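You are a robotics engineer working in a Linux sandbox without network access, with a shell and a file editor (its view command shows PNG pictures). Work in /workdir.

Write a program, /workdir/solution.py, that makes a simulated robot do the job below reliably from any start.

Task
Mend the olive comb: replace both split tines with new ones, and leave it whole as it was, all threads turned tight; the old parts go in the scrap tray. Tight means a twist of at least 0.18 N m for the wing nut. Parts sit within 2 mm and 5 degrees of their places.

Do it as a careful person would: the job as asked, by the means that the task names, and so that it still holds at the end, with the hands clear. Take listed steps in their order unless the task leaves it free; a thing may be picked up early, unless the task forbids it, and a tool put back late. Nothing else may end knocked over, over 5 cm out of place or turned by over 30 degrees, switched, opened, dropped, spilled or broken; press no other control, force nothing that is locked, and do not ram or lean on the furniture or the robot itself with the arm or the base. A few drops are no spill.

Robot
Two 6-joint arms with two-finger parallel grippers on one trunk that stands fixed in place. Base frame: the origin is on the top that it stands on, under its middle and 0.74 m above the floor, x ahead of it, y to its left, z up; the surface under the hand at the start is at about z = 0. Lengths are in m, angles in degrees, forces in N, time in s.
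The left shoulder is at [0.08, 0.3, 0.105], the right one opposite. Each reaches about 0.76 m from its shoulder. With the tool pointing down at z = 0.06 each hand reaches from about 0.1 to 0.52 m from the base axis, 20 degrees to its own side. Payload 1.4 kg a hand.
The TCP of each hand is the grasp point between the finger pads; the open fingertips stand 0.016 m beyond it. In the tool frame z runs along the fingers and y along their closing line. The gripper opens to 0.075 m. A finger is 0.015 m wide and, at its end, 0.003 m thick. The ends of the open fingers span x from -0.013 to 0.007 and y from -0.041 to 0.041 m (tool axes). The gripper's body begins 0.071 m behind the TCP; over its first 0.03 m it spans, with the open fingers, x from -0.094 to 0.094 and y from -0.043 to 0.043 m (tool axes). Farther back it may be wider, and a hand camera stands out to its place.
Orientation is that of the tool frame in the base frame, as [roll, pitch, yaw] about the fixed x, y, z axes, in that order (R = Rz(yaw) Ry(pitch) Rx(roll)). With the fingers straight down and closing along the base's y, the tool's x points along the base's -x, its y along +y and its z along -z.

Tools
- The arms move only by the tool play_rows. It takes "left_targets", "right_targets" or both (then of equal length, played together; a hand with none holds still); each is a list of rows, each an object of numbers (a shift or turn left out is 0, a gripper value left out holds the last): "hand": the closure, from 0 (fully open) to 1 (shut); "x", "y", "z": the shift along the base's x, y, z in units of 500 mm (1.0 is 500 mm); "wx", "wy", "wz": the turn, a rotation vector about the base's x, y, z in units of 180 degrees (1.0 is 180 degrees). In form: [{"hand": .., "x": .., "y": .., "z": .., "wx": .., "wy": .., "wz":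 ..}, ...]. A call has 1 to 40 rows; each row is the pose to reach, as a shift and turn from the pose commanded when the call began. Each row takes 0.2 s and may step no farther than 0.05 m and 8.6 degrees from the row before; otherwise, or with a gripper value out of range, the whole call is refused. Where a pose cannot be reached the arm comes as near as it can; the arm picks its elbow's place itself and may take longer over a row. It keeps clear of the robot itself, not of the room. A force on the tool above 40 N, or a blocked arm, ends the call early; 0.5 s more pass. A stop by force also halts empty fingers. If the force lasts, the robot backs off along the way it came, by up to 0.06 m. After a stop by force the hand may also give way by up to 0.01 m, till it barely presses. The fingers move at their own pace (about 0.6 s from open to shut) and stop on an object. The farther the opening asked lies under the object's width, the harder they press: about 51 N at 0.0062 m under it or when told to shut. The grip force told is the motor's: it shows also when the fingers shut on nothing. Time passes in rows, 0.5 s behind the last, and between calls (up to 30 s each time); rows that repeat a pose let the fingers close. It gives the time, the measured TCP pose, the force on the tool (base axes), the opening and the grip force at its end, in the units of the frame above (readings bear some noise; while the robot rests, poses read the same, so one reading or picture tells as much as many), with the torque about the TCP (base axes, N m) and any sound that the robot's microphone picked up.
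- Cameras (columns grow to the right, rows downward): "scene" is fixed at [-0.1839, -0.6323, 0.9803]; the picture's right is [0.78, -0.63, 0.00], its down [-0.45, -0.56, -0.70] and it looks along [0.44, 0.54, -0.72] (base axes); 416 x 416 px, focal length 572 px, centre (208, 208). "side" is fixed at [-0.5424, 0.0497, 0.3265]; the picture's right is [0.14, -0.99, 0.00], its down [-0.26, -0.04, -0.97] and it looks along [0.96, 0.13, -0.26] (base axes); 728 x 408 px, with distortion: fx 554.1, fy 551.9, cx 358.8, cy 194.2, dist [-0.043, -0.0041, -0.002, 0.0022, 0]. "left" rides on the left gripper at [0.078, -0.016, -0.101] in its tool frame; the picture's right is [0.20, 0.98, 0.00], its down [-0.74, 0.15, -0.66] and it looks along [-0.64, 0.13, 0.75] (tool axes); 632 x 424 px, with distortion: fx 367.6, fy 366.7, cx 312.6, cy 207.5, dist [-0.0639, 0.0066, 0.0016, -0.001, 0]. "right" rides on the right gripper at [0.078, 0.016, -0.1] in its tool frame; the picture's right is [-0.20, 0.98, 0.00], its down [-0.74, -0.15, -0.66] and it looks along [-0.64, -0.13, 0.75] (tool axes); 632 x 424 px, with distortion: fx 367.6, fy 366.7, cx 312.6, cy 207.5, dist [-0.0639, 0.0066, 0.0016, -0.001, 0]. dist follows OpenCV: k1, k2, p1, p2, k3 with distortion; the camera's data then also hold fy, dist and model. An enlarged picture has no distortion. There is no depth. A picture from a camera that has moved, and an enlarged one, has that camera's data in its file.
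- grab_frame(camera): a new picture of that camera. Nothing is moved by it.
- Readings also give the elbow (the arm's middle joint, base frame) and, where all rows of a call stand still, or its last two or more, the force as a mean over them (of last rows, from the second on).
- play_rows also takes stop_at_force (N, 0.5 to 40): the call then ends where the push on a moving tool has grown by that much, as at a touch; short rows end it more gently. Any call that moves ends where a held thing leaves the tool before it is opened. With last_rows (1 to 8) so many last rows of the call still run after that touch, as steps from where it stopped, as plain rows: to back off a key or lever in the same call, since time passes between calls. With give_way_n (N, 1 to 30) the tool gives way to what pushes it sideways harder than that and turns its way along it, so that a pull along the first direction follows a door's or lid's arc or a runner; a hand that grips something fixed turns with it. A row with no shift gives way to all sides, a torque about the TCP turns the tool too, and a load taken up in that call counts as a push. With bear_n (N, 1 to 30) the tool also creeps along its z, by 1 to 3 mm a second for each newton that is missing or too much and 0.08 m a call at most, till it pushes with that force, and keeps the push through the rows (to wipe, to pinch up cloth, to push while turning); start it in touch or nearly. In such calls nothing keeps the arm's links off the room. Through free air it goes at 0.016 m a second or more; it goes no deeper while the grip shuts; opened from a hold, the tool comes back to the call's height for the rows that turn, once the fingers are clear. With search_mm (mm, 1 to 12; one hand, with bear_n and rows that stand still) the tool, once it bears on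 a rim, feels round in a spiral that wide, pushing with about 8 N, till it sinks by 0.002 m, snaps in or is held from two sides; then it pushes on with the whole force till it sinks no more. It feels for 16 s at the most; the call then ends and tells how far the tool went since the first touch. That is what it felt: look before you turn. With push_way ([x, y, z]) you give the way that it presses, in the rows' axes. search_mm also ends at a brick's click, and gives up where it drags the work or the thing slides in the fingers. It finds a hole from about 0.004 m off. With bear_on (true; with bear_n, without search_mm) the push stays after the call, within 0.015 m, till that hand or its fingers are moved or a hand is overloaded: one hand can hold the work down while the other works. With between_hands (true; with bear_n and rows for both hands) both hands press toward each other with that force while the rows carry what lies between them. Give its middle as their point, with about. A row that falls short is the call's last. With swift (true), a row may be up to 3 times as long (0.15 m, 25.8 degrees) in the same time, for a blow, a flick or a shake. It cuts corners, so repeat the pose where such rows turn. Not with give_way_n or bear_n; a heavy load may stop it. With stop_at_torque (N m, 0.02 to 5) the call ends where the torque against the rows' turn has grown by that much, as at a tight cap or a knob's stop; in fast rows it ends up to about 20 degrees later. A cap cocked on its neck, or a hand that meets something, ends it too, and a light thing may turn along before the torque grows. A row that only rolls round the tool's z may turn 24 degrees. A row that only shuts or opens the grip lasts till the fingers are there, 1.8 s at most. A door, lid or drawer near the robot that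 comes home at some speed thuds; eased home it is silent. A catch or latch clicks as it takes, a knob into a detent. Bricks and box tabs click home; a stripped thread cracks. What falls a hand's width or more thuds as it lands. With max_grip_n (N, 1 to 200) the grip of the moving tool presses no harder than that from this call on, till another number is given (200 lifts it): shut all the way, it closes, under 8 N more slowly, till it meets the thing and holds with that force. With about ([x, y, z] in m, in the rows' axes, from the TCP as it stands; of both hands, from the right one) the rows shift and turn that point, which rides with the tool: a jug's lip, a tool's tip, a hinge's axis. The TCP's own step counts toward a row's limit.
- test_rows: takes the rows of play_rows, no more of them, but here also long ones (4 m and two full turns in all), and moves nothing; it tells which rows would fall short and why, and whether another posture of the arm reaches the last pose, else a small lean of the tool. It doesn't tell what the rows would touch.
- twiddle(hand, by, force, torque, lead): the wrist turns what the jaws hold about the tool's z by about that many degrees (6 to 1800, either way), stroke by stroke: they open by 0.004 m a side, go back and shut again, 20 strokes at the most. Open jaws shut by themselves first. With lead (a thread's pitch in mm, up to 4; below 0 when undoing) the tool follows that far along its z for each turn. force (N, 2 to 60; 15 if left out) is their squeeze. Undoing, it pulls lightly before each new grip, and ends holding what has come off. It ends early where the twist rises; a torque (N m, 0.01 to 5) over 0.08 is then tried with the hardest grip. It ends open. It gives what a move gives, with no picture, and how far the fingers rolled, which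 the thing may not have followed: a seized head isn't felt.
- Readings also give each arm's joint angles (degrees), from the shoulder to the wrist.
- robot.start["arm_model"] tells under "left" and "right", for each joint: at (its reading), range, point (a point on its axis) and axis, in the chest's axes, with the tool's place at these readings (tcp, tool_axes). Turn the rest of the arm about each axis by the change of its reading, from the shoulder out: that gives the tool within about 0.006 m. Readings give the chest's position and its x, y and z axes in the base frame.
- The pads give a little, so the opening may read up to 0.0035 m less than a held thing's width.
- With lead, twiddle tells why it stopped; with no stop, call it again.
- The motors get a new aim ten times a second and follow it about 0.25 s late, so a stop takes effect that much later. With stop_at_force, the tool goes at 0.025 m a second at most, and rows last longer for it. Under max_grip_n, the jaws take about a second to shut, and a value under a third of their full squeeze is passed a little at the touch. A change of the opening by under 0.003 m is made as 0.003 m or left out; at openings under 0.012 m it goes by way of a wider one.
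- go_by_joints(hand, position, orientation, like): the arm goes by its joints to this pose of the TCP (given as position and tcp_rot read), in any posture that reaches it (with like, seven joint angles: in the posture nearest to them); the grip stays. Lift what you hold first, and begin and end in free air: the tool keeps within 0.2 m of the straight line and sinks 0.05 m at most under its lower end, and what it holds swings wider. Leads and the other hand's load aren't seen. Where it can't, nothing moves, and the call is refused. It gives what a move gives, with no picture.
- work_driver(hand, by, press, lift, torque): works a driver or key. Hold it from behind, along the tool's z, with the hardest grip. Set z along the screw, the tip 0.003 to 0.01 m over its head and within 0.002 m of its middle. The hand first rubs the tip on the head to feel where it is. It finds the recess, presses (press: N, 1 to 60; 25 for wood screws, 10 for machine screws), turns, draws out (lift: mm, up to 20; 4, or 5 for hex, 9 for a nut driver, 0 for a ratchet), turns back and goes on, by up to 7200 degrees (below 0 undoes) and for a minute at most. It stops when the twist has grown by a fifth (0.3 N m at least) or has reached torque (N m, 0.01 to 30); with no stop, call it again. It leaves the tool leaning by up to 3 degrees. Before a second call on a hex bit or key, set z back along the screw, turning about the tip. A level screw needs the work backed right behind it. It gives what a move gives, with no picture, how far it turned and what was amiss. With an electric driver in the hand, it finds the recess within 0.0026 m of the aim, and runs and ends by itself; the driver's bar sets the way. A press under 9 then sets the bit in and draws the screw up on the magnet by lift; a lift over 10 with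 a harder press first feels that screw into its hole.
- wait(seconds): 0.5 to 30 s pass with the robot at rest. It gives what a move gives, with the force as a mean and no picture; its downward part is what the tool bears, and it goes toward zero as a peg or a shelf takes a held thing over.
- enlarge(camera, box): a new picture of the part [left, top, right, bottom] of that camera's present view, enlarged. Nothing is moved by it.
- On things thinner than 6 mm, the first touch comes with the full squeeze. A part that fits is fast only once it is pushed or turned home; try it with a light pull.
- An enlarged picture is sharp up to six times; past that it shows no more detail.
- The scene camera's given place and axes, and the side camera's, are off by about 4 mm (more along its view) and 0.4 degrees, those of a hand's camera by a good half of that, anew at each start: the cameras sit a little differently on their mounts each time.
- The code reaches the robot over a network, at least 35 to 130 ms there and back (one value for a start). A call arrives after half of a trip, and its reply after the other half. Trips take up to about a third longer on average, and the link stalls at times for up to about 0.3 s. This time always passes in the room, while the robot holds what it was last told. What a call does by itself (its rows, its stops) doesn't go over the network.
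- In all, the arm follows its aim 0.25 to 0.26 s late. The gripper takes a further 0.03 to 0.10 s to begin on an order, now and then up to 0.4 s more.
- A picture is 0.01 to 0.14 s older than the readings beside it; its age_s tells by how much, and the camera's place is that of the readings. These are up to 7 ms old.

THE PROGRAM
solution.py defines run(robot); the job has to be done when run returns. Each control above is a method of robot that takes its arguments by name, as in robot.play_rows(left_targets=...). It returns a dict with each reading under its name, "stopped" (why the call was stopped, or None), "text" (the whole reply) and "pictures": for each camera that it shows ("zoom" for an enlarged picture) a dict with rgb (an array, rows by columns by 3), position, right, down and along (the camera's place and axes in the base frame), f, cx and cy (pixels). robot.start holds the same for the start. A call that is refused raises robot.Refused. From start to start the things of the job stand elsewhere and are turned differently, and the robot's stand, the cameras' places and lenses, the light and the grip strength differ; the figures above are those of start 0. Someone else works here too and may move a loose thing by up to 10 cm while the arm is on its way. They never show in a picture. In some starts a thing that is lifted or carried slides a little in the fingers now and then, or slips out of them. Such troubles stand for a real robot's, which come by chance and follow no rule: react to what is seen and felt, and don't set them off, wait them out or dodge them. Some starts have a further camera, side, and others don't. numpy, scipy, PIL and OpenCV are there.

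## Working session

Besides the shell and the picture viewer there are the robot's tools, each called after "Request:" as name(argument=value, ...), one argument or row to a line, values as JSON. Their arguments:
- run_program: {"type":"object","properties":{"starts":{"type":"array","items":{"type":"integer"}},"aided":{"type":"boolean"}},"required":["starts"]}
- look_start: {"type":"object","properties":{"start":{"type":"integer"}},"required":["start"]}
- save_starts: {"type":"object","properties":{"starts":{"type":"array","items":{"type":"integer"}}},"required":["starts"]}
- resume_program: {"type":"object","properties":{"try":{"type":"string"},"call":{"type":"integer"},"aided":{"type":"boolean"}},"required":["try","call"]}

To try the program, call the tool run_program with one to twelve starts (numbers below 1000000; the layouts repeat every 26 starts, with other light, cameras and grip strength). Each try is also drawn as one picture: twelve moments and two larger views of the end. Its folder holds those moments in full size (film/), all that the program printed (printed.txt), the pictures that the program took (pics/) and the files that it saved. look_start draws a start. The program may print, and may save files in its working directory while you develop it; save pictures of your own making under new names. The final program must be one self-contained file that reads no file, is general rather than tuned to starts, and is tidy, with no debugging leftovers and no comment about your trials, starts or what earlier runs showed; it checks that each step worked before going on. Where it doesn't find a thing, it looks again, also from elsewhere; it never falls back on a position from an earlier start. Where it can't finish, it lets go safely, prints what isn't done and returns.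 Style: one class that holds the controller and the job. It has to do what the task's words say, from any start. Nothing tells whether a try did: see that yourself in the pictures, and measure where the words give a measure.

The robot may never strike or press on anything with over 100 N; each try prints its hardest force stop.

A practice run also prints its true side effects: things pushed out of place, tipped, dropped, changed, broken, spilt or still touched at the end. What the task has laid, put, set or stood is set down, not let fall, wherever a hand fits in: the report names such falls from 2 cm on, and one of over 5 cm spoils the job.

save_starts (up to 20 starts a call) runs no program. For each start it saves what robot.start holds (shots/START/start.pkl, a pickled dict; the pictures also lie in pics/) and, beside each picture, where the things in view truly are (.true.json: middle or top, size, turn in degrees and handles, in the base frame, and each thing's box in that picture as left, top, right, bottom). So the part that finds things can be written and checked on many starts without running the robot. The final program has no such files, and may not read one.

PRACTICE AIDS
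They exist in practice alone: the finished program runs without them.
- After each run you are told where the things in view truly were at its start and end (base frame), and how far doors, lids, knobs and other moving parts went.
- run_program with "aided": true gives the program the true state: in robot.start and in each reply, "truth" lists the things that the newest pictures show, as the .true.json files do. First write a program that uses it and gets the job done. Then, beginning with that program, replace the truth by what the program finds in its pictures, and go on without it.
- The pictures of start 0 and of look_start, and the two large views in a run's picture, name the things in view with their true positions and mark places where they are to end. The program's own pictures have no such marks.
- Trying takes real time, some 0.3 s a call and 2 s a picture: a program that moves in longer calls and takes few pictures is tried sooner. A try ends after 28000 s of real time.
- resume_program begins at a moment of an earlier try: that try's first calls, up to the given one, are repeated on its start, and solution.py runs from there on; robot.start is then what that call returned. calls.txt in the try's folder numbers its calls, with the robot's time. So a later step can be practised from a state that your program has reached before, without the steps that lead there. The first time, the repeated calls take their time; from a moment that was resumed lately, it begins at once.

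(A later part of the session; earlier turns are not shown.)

Request:
run_program(
  starts=[111,101,71,113,114,116,118,120],
  aided=true,
)

```text
start 111: the program ran to its end; ended at 1393 s after 894 calls; force stops 0; side effects: none; picture: runs/037_start111/film.png
truly, at the start (base frame, m): olive comb middle [0.236, 0.238, 0.026], turned -120.0 degrees; tine middle [0.295, 0.34, 0.058], turned -120.0 degrees; tine middle [0.225, 0.615, 0.054], turned -90.0 degrees; tine middle [0.271, 0.299, 0.058], turned -120.0 degrees; tine middle [0.259, 0.278, 0.058], turned -120.0 degrees; tine middle [0.225, 0.565, 0.054], turned -90.0 degrees; tine middle [0.235, 0.236, 0.058], turned -120.0 degrees; keeper bar middle [0.265, 0.288, 0.036], turned -120.0 degrees; wing nut middle [0.318, 0.379, 0.053], turned -120.0 degrees; wing nut middle [0.212, 0.197, 0.053], turned -120.0 degrees; split tine middle [0.283, 0.319, 0.058], turned -120.0 degrees; split tine middle [0.247, 0.257, 0.058], turned -120.0 degrees; scrap tray top [0.193, -0.039, 0.004], turned -91.0 degrees; leaflet middle [0.526, 0.344, 0.133], turned -93.0 degrees; scrap tray middle [0.193, -0.039, 0.014], turned -91.0 degrees
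truly, at the end (base frame, m): olive comb middle [0.285, 0.236, 0.026], turned -112.0 degrees; tine middle [0.33, 0.344, 0.058], turned -108.0 degrees; tine middle [0.293, 0.256, 0.058], turned 7.0 degrees; tine middle [0.311, 0.301, 0.058], turned -112.0 degrees; tine middle [0.302, 0.278, 0.058], turned -112.0 degrees; tine middle [0.225, 0.565, 0.054], turned -91.0 degrees; tine middle [0.284, 0.234, 0.058], turned -112.0 degrees; keeper bar middle [0.269, 0.46, 0.006], turned -154.0 degrees; wing nut middle [0.334, 0.108, 0.011], turned -80.0 degrees; wing nut middle [0.23, 0.202, 0.008], turned 59.0 degrees; split tine middle [0.187, -0.045, 0.01], turned -110.0 degrees; split tine middle [0.197, -0.013, 0.01], turned -104.0 degrees; scrap tray top [0.193, -0.039, 0.004], turned -91.0 degrees; scrap tray middle [0.193, -0.039, 0.014], turned -91.0 degrees

start 101: the program ran to its end; ended at 1001 s after 709 calls; force stops 0; side effects: none; picture: runs/037_start101/film.png
truly, at the start (base frame, m): olive comb middle [0.267, 0.014, 0.026], turned -38.0 degrees; tine middle [0.174, 0.086, 0.058], turned -38.0 degrees; tine middle [0.275, 0.265, 0.054], turned -90.0 degrees; tine middle [0.212, 0.057, 0.058], turned -38.0 degrees; tine middle [0.231, 0.042, 0.058], turned -38.0 degrees; tine middle [0.275, 0.215, 0.054], turned -90.0 degrees; tine middle [0.269, 0.013, 0.058], turned -38.0 degrees; keeper bar middle [0.221, 0.049, 0.036], turned -38.0 degrees; wing nut middle [0.138, 0.114, 0.053], turned -38.0 degrees; wing nut middle [0.304, -0.015, 0.053], turned -38.0 degrees; split tine middle [0.193, 0.071, 0.058], turned -38.0 degrees; split tine middle [0.25, 0.027, 0.058], turned -38.0 degrees; scrap tray top [0.296, -0.385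, 0.004], turned -82.0 degrees; scrap tray middle [0.296, -0.385, 0.014], turned -82.0 degrees; leaflet middle [0.558, -0.052, 0.133], turned -93.0 degrees
truly, at the end (base frame, m): olive comb middle [0.285, 0.01, 0.026], turned -38.0 degrees; tine middle [0.192, 0.083, 0.058], turned -37.0 degrees; tine middle [0.275, 0.265, 0.054], turned -90.0 degrees; tine middle [0.23, 0.053, 0.058], turned -50.0 degrees; tine middle [0.248, 0.038, 0.058], turned -36.0 degrees; tine middle [0.267, 0.024, 0.058], turned 126.0 degrees; tine middle [0.286, 0.009, 0.058], turned -44.0 degrees; keeper bar middle [0.226, -0.122, 0.006], turned -15.0 degrees; wing nut middle [0.243, -0.041, 0.011], turned -25.0 degrees; wing nut middle [0.132, -0.034, 0.008], turned 169.0 degrees; split tine middle [0.299, -0.375, 0.01], turned 105.0 degrees; split tine middle [0.308, -0.403, 0.01], turned -76.0 degrees; scrap tray top [0.296, -0.385, 0.004], turned -82.0 degrees; scrap tray middle [0.296, -0.385, 0.014], turned -82.0 degrees

start 71: the program ran to its end; ended at 1395 s after 863 calls; force stops 1, the hardest at 45 N; side effects: none; picture: runs/037_start71/film.png
truly, at the start (base frame, m): olive comb middle [0.24, -0.016, 0.026], turned -55.0 degrees; tine middle [0.172, 0.08, 0.058], turned -55.0 degrees; tine middle [0.275, 0.265, 0.054], turned -90.0 degrees; tine middle [0.199, 0.041, 0.058], turned -55.0 degrees; tine middle [0.213, 0.021, 0.058], turned -55.0 degrees; tine middle [0.275, 0.215, 0.054], turned -90.0 degrees; tine middle [0.241, -0.018, 0.058], turned -55.0 degrees; keeper bar middle [0.206, 0.031, 0.036], turned -55.0 degrees; wing nut middle [0.146, 0.117, 0.053], turned -55.0 degrees; wing nut middle [0.267, -0.055, 0.053],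 turned -55.0 degrees; split tine middle [0.186, 0.061, 0.058], turned -55.0 degrees; split tine middle [0.227, 0.002, 0.058], turned -55.0 degrees; scrap tray top [0.289, -0.36, 0.004], turned -74.0 degrees; scrap tray middle [0.289, -0.36, 0.014], turned -74.0 degrees; leaflet middle [0.527, 0.023, 0.133], turned -79.0 degrees
truly, at the end (base frame, m): olive comb middle [0.247, -0.017, 0.026], turned -49.0 degrees; tine middle [0.17, 0.072, 0.058], turned -50.0 degrees; tine middle [0.275, 0.265, 0.054], turned -90.0 degrees; tine middle [0.202, 0.036, 0.058], turned -49.0 degrees; tine middle [0.217, 0.018, 0.058], turned -49.0 degrees; tine middle [0.233, 0.0, 0.058], turned -47.0 degrees; tine middle [0.249, -0.019, 0.058], turned -49.0 degrees; keeper bar middle [0.31, -0.192, 0.006], turned 145.0 degrees; wing nut middle [0.298, 0.063, 0.011], turned -35.0 degrees; wing nut middle [0.121, -0.063, 0.011], turned 49.0 degrees; split tine middle [0.284, -0.22, 0.014], turned -47.0 degrees; split tine middle [0.286, -0.373, 0.01], turned -64.0 degrees; scrap tray top [0.289, -0.36, 0.004], turned -74.0 degrees; scrap tray middle [0.289, -0.36, 0.014], turned -74.0 degrees

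start 113: the program ran to its end; ended at 1061 s after 519 calls; force stops 0; side effects: none; picture: runs/037_start113/film.png
truly, at the start (base frame, m): olive comb middle [0.318, 0.173, 0.026], turned -164.0 degrees; tine middle [0.431, 0.206, 0.058], turned -164.0 degrees; tine middle [0.594, 0.417, 0.054], turned -135.0 degrees; tine middle [0.385, 0.192, 0.058], turned -164.0 degrees; tine middle [0.362, 0.186, 0.058], turned -164.0 degrees; tine middle [0.559, 0.382, 0.054], turned -135.0 degrees; tine middle [0.316, 0.172, 0.058], turned -164.0 degrees; keeper bar middle [0.374, 0.189, 0.036], turned -164.0 degrees; wing nut middle [0.475, 0.219, 0.053], turned -164.0 degrees; wing nut middle [0.273, 0.159, 0.053], turned -164.0 degrees; split tine middle [0.408, 0.199, 0.058], turned -164.0 degrees; split tine middle [0.339, 0.179, 0.058], turned -164.0 degrees; scrap tray top [0.208, -0.138, 0.004], turned -173.0 degrees; scrap tray middle [0.208, -0.138, 0.014], turned -173.0 degrees; leaflet middle [0.684, 0.036, 0.133], turned -137.0 degrees
truly, at the end (base frame, m): olive comb middle [0.316, 0.172, 0.026], turned -163.0 degrees; tine middle [0.429, 0.207, 0.058], turned -164.0 degrees; tine middle [0.338, 0.179, 0.058], turned 138.0 degrees; tine middle [0.383, 0.193, 0.058], turned -164.0 degrees; tine middle [0.36, 0.186, 0.058], turned -163.0 degrees; tine middle [0.559, 0.382, 0.054], turned -135.0 degrees; tine middle [0.314, 0.172, 0.058], turned -165.0 degrees; keeper bar middle [0.358, 0.253, 0.006], turned -163.0 degrees; wing nut middle [0.443, 0.1, 0.011], turned 134.0 degrees; wing nut middle [0.365, 0.056, 0.011], turned 92.0 degrees; split tine middle [0.184, -0.134, 0.01], turned 166.0 degrees; split tine middle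 [0.24, -0.143, 0.01], turned -154.0 degrees; scrap tray top [0.208, -0.138, 0.004], turned -173.0 degrees; scrap tray middle [0.208, -0.138, 0.014], turned -173.0 degrees

start 114: the program ran to its end; ended at 1330 s after 835 calls; force stops 0; side effects: comb split is still touched; picture: runs/037_start114/film.png
truly, at the start (base frame, m): olive comb middle [0.387, 0.225, 0.026], turned -160.0 degrees; tine middle [0.498, 0.267, 0.058], turned -160.0 degrees; tine middle [0.594, 0.417, 0.054], turned -135.0 degrees; tine middle [0.453, 0.25, 0.058], turned -160.0 degrees; tine middle [0.43, 0.241, 0.058], turned -160.0 degrees; tine middle [0.559, 0.382, 0.054], turned -135.0 degrees; tine middle [0.385, 0.225, 0.058], turned -160.0 degrees; keeper bar middle [0.442, 0.246, 0.036], turned -160.0 degrees; wing nut middle [0.54, 0.282, 0.053], turned -160.0 degrees; wing nut middle [0.343, 0.209, 0.053], turned -160.0 degrees; split tine middle [0.475, 0.258, 0.058], turned -160.0 degrees; split tine middle [0.408, 0.233, 0.058], turned -160.0 degrees; scrap tray top [0.178, -0.053, 0.004], turned -98.0 degrees; scrap tray middle [0.178, -0.053, 0.014], turned -98.0 degrees; leaflet middle [0.526, -0.047, 0.133], turned -138.0 degrees
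truly, at the end (base frame, m): olive comb middle [0.345, 0.239, 0.026], turned -154.0 degrees; tine middle [0.45, 0.291, 0.058], turned -144.0 degrees; tine middle [0.594, 0.417, 0.054], turned -135.0 degrees; tine middle [0.407, 0.27, 0.058], turned -159.0 degrees; tine middle [0.386, 0.259, 0.058], turned -153.0 degrees; tine middle [0.481, 0.189, 0.006], turned -82.0 degrees; tine middle [0.343, 0.238, 0.058], turned -133.0 degrees; keeper bar middle [0.193, 0.098, 0.006], turned 22.0 degrees; wing nut middle [0.284, 0.306, 0.011], turned 16.0 degrees; wing nut middle [0.33, 0.102, 0.011], turned 169.0 degrees; split tine middle [0.429, 0.28, 0.058], turned -155.0 degrees; split tine middle [0.191, -0.054, 0.114], turned 27.0 degrees; scrap tray top [0.178, -0.053, 0.004], turned -98.0 degrees; scrap tray middle [0.178, -0.053, 0.014], turned -98.0 degrees; leaflet middle [0.526, -0.047, 0.133], turned -138.0 degrees
ne 981, in pose
    return self.pose(self.things[name].parent) @ self.things[name].place
           ~~~~~~~~~~~~~~~~~~~~~~~~~~~~~~~~~~~~^~~~~~~~~~~~~~~~~~~~~~~~~
ValueError: matmul: Input operand 1 does not have enough dimensions (has 0, gufunc core with signature (n?,k),(k,m?)->(n?,m?) requires 1)

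start 116: the program ran to its end; ended at 1681 s after 1289 calls; force stops 0; side effects: none; picture: runs/037_start116/film.png
truly, at the start (base frame, m): olive comb middle [0.386, 0.262, 0.026], turned -162.0 degrees; tine middle [0.499, 0.297, 0.058], turned -162.0 degrees; tine middle [0.594, 0.417, 0.054], turned -135.0 degrees; tine middle [0.453, 0.283, 0.058], turned -162.0 degrees; tine middle [0.43, 0.276, 0.058], turned -162.0 degrees; tine middle [0.559, 0.382, 0.054], turned -135.0 degrees; tine middle [0.384, 0.261, 0.058], turned -162.0 degrees; keeper bar middle [0.442, 0.279, 0.036], turned -162.0 degrees; wing nut middle [0.542, 0.311, 0.053], turned -162.0 degrees; wing nut middle [0.342, 0.247, 0.053], turned -162.0 degrees; split tine middle [0.476, 0.29, 0.058], turned -162.0 degrees; split tine middle [0.407, 0.268, 0.058], turned -162.0 degrees; scrap tray top [0.27, -0.064, 0.004], turned -104.0 degrees; scrap tray middle [0.27, -0.064, 0.014], turned -104.0 degrees; leaflet middle [0.639, 0.031, 0.133], turned -132.0 degrees
truly, at the end (base frame, m): olive comb middle [0.339, 0.233, 0.026], turned -173.0 degrees; tine middle [0.455, 0.248, 0.058], turned -163.0 degrees; tine middle [0.594, 0.417, 0.054], turned -135.0 degrees; tine middle [0.408, 0.242, 0.058], turned -171.0 degrees; tine middle [0.384, 0.238, 0.058], turned -156.0 degrees; tine middle [0.361, 0.236, 0.058], turned -67.0 degrees; tine middle [0.336, 0.232, 0.058], turned -168.0 degrees; keeper bar middle [0.359, 0.142, 0.006], turned -172.0 degrees; wing nut middle [0.352, 0.099, 0.008], turned -23.0 degrees; wing nut middle [0.296, 0.27, 0.011], turned 178.0 degrees; split tine middle [0.259, -0.096, 0.01], turned 83.0 degrees; split tine middle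 [0.267, -0.064, 0.01], turned -147.0 degrees; scrap tray top [0.27, -0.064, 0.004], turned -104.0 degrees; scrap tray middle [0.27, -0.064, 0.014], turned -104.0 degrees

start 118: the program ran to its end; ended at 932 s after 580 calls; force stops 0; side effects: none; picture: runs/037_start118/film.png
truly, at the start (base frame, m): olive comb middle [0.448, 0.104, 0.026], turned -9.0 degrees; tine middle [0.332, 0.122, 0.058], turned -9.0 degrees; tine middle [0.235, -0.025, 0.054], turned 0.0 degrees; tine middle [0.379, 0.115, 0.058], turned -9.0 degrees; tine middle [0.403, 0.111, 0.058], turned -9.0 degrees; tine middle [0.285, -0.025, 0.054], turned 0.0 degrees; tine middle [0.45, 0.104, 0.058], turned -9.0 degrees; keeper bar middle [0.391, 0.113, 0.036], turned -9.0 degrees; wing nut middle [0.287, 0.129, 0.053], turned -9.0 degrees; wing nut middle [0.495, 0.097, 0.053], turned -9.0 degrees; split tine middle [0.355, 0.119, 0.058], turned -9.0 degrees; split tine middle [0.426, 0.108, 0.058], turned -9.0 degrees; scrap tray top [0.746, -0.133, 0.004], turned 30.0 degrees; leaflet middle [0.569, 0.288, 0.133], turned -5.0 degrees; scrap tray middle [0.746, -0.133, 0.014], turned 30.0 degrees
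truly, at the end (base frame, m): olive comb middle [0.435, 0.141, 0.026], turned 1.0 degrees; tine middle [0.317, 0.139, 0.058], turned 1.0 degrees; tine middle [0.235, -0.025, 0.054], turned -14.0 degrees; tine middle [0.365, 0.14, 0.058], turned 1.0 degrees; tine middle [0.389, 0.14, 0.058], turned 1.0 degrees; tine middle [0.306, 0.104, 0.006], turned -81.0 degrees; tine middle [0.437, 0.141, 0.058], turned 2.0 degrees; keeper bar middle [0.156, 0.13, 0.006], turned -101.0 degrees; wing nut middle [0.464, -0.014, 0.011], turned -144.0 degrees; wing nut middle [0.382, 0.024, 0.011], turned 48.0 degrees; split tine middle [0.341, 0.139, 0.058], turned 1.0 degrees; split tine middle [0.413, 0.141, 0.058], turned 2.0 degrees; scrap tray top [0.746, -0.133, 0.004], turned 30.0 degrees; leaflet middle [0.569, 0.288, 0.133], turned -5.0 degrees

start 120: the program ran to its end; ended at 1219 s after 836 calls; force stops 0; side effects: none; picture: runs/037_start120/film.png
truly, at the start (base frame, m): olive comb middle [0.345, -0.107, 0.026], turned -12.0 degrees; tine middle [0.23, -0.084, 0.058], turned -12.0 degrees; tine middle [0.078, 0.099, 0.054], turned -45.0 degrees; tine middle [0.277, -0.093, 0.058], turned -12.0 degrees; tine middle [0.3, -0.098, 0.058], turned -12.0 degrees; tine middle [0.113, 0.064, 0.054], turned -45.0 degrees; tine middle [0.347, -0.108, 0.058], turned -12.0 degrees; keeper bar middle [0.289, -0.096, 0.036], turned -12.0 degrees; wing nut middle [0.186, -0.075, 0.053], turned -12.0 degrees; wing nut middle [0.391, -0.117, 0.053], turned -12.0 degrees; split tine middle [0.253, -0.089, 0.058], turned -12.0 degrees; split tine middle [0.324, -0.103, 0.058], turned -12.0 degrees; scrap tray top [0.478, -0.424, 0.004], turned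 -42.0 degrees; scrap tray middle [0.478, -0.424, 0.014], turned -42.0 degrees; leaflet middle [0.554, 0.066, 0.133], turned -45.0 degrees
truly, at the end (base frame, m):
```

```bash
cd /workdir; cat > sm.sh <<'EOF'
for d in /workdir/runs/$1*; do echo "== ${d##*start}"; grep "DROPPED\|fallen\|TROUBLE\|RESULT.*False\|^[A-Za-z]*Error" $d/log.txt | grep -v "let fall" | sed "s/RuntimeError: //; s/ \['insist.*//; s/^\([0-9]*\) [0-9]* /\1 /; s/DROPPED \['\(.*\)'\].*/DROP \1/; s/fallen .* \(True\|False\)/\1/; s/True.*/ok/; s/TROUBLE/!/; s/False //; s/the //g" | cut -c1-70 | tr '\n' ';' | sed 's/;\([0-9]* DROP\)/\n\1/g' | cut -c1-${W:-420}; echo; done
EOF
bash sm.sh 037
```

```text
== 101
52 ! right arm comes too near robot's body
167 DROP first nut;183 z 9 lean 90;215 ok
223 DROP first nut;239 ok
281 DROP first spare;297 ok;330 ok
411 DROP second nut;427 z 22 lean 180;441 ! no way to put second nut in place;443 ! no way to put second nut in place;445 ! no way to put second nut in place;447 ! no way to put second nut in place;449 ! no way to put second nut in place;451 ! no way to put second nut in place;453 ! no way to put second nut in place;455 ! no way to put second nut in place;455 RESULT nut2 False
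469 DROP bar;485 z 13 lean 9;514 ok
525 DROP tine 5;541 ok;553 ! left arm fell short: stopped in row 16 (left hand): held thing l;570 ok
608 DROP tine 2;624 ok;657 ok;

== 111
109 DROP first nut;125 ok
137 DROP first nut;153 z 9 lean 91;182 ! first nut is not where it was;196 z 9 lean 90;227 ok
241 DROP first spare;257 ok
327 DROP second nut;347 z 9 lean 90;367 ! left arm comes too near robot's body;386 z 9 lean 91;390 ! right hand cannot get into place;409 ok;409 ! no way to carry second nut;411 ! no way to carry second nut;413 ! no way to carry second nut;415 ! no way to carry second nut;417 ! no way to carry second nut;419 ! no way to carry second nut;421 ! no way to carry second nut;423 ! no way to carry second nut;425 ! no way to
440 DROP bar;456 ok
467 DROP tine 2;483 ok;512 ok
539 DROP tine 5;643 ok;657 ! fingers do not hold tine 5;671 z 5 lean 78;786 ! right arm fell short: None;802 ok;821 ! left arm comes too near robot's body;835 ! fingers do not hold first spare;

== 113
115 DROP first nut;131 ok
139 DROP first nut;155 z 14 lean 122;186 ok;186 ! no way to carry first spare;188 ! no way to carry first spare;190 ! no way to carry first spare;192 ! no way to carry first spare;194 ! no way to carry first spare;196 ! no way to carry first spare;198 ! no way to carry first spare;200 ! no way to carry first spare;202 ! no way to carry first spare;202 RESULT spare False
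269 DROP second nut;285 ok
296 DROP second nut;312 z 9 lean 90;348 ok
359 DROP bar;375 ok
382 DROP tine 2;398 ok
424 DROP tine 5;440 z 5 lean 77;468 ok;

== 114
113 DROP first nut;129 z 9 lean 91;162 ok
173 DROP first nut;189 z 9 lean 90;236 ok
248 DROP first spare;264 z 56 lean 98;292 ok
354 DROP second nut;370 z 14 lean 123;423 ok
434 DROP second nut;454 z 14 lean 123;521 ok
530 DROP bar;546 z 17 lean 90;577 z 17 lean 89;609 ok;637 ok
644 DROP tine 5;660 ok;667 ! fingers do not hold tine 5;681 ok;690 ! fingers do not hold tine 5;704 ok;710 ! fingers do not hold tine 5;724 ok;730 ! fingers do not hold tine 5;744 ok;776 ok;789 ! tray is not where it was;815 ! tray is not where it was;824 ! tray is not where it was;833 ! tray is not where it was;833 RESULT split tine 5 False;ValueError: matmul: Input operand 1 does not have enough dimensions (h;

== 116
115 DROP first nut;131 ok
142 DROP first nut;158 z 66 lean 87;177 ! first nut is not where it was;191 z 67 lean 88;235 ! fingers do not hold first nut;341 ! cannot find first nut;448 ! cannot find first nut;559 ! cannot find first nut;646 ! cannot find first nut;746 ! cannot find first nut;823 ! cannot find first nut;823 RESULT nut1 b False
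837 DROP first spare;867 ok;902 ok
986 DROP second nut;1002 z 9 lean 90;1040 ok
1052 DROP second nut;1068 ok;1077 ! left arm fell short: stopped in row 6 (left hand): held thing l
1097 DROP bar;1113 ok
1124 DROP tine 5;1152 ok;1180 ok
1206 DROP tine 2;1222 ok;

== 118
102 DROP first nut;124 ok
136 DROP first nut;152 z 9 lean 90;197 ok
207 DROP first spare;223 z 3 lean 65;234 ! no way to put first spare in place;236 ! no way to put first spare in place;238 ! no way to put first spare in place;240 ! no way to put first spare in place;242 ! no way to put first spare in place;244 ! no way to put first spare in place;246 ! no way to put first spare in place;248 ! no way to put first spare in place;248 RESULT spare False
331 DROP second nut;385 ok
395 DROP second nut;411 ok;503 ok
510 DROP bar;526 z 9 lean 6;543 ! no free way for left arm;545 ! no free way for left arm;548 ! left camera cannot be brought to look;552 ! no free way for left arm;558 ! no free way for left arm;570 ! no free way for left arm;572 ! no free way for left arm;575 ! no free way for left arm;575 RESULT bar False;

== 120
99 DROP first nut;115 z 14 lean 122;164 ! fingers do not hold first nut;178 z 9 lean 90;186 ! fingers do not hold first nut;201 z 10 lean 92;216 ! no way to put first nut in place;218 ! no way to put first nut in place;220 ! no way to put first nut in place;221 ! no way to put first nut in place;222 ! no way to put first nut in place;223 ! no way to put first nut in place;223 RESULT nut1 False
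237 DROP first spare;253 ok;369 ok
442 DROP second nut;458 z 14 lean 122;504 ok
513 DROP second nut;541 z 9 lean 91;572 ok
583 DROP bar;599 z 15 lean 9;627 ok
634 DROP tine 5;650 ok;672 ! right camera cannot be brought to look;686 ok
709 DROP tine 2;725 ok;752 ok;774 ! first spare is not where it was;800 ok;

== 71
108 DROP first nut;124 z 23 lean 177;160 ! first nut is not where it was;166 ! no free way for right arm;181 z 9 lean 92;192 ! fingers do not hold first nut;206 ok
220 DROP first nut;236 z 9 lean 91;266 ok
277 DROP first spare;293 ok
379 DROP second nut;395 ok
408 DROP second nut;436 z 9 lean 89;477 ! fingers do not hold second nut;491 z 9 lean 93;506 ! right hand cannot get into place;521 z 9 lean 90;526 ! right arm comes too near robot's body;541 z 9 lean 91;548 ! right arm comes too near robot's body;563 z 9 lean 90;569 ! right arm fell short: stopped in row 1 (right hand): force on to;584 z 9 lean 89;589 ! right arm comes too near robot's body;604 z 9 lean 91;639 ok
650 DROP bar;678 z 11 lean 5;705 ok
716 DROP tine 5;732 ok;741 ! no way to put tine 5 in place;743 ! no way to put tine 5 in place;745 ! no way to put tine 5 in place;747 ! no way to put tine 5 in place;749 ! no way to put tine 5 in place;751 ! no way to put tine 5 in place;753 ! no way to put tine 5 in place;755 ! no way to put tine 5 in place;755 RESULT split tine 5 False
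768 DROP tine 2;784 ok;811 ok;
```

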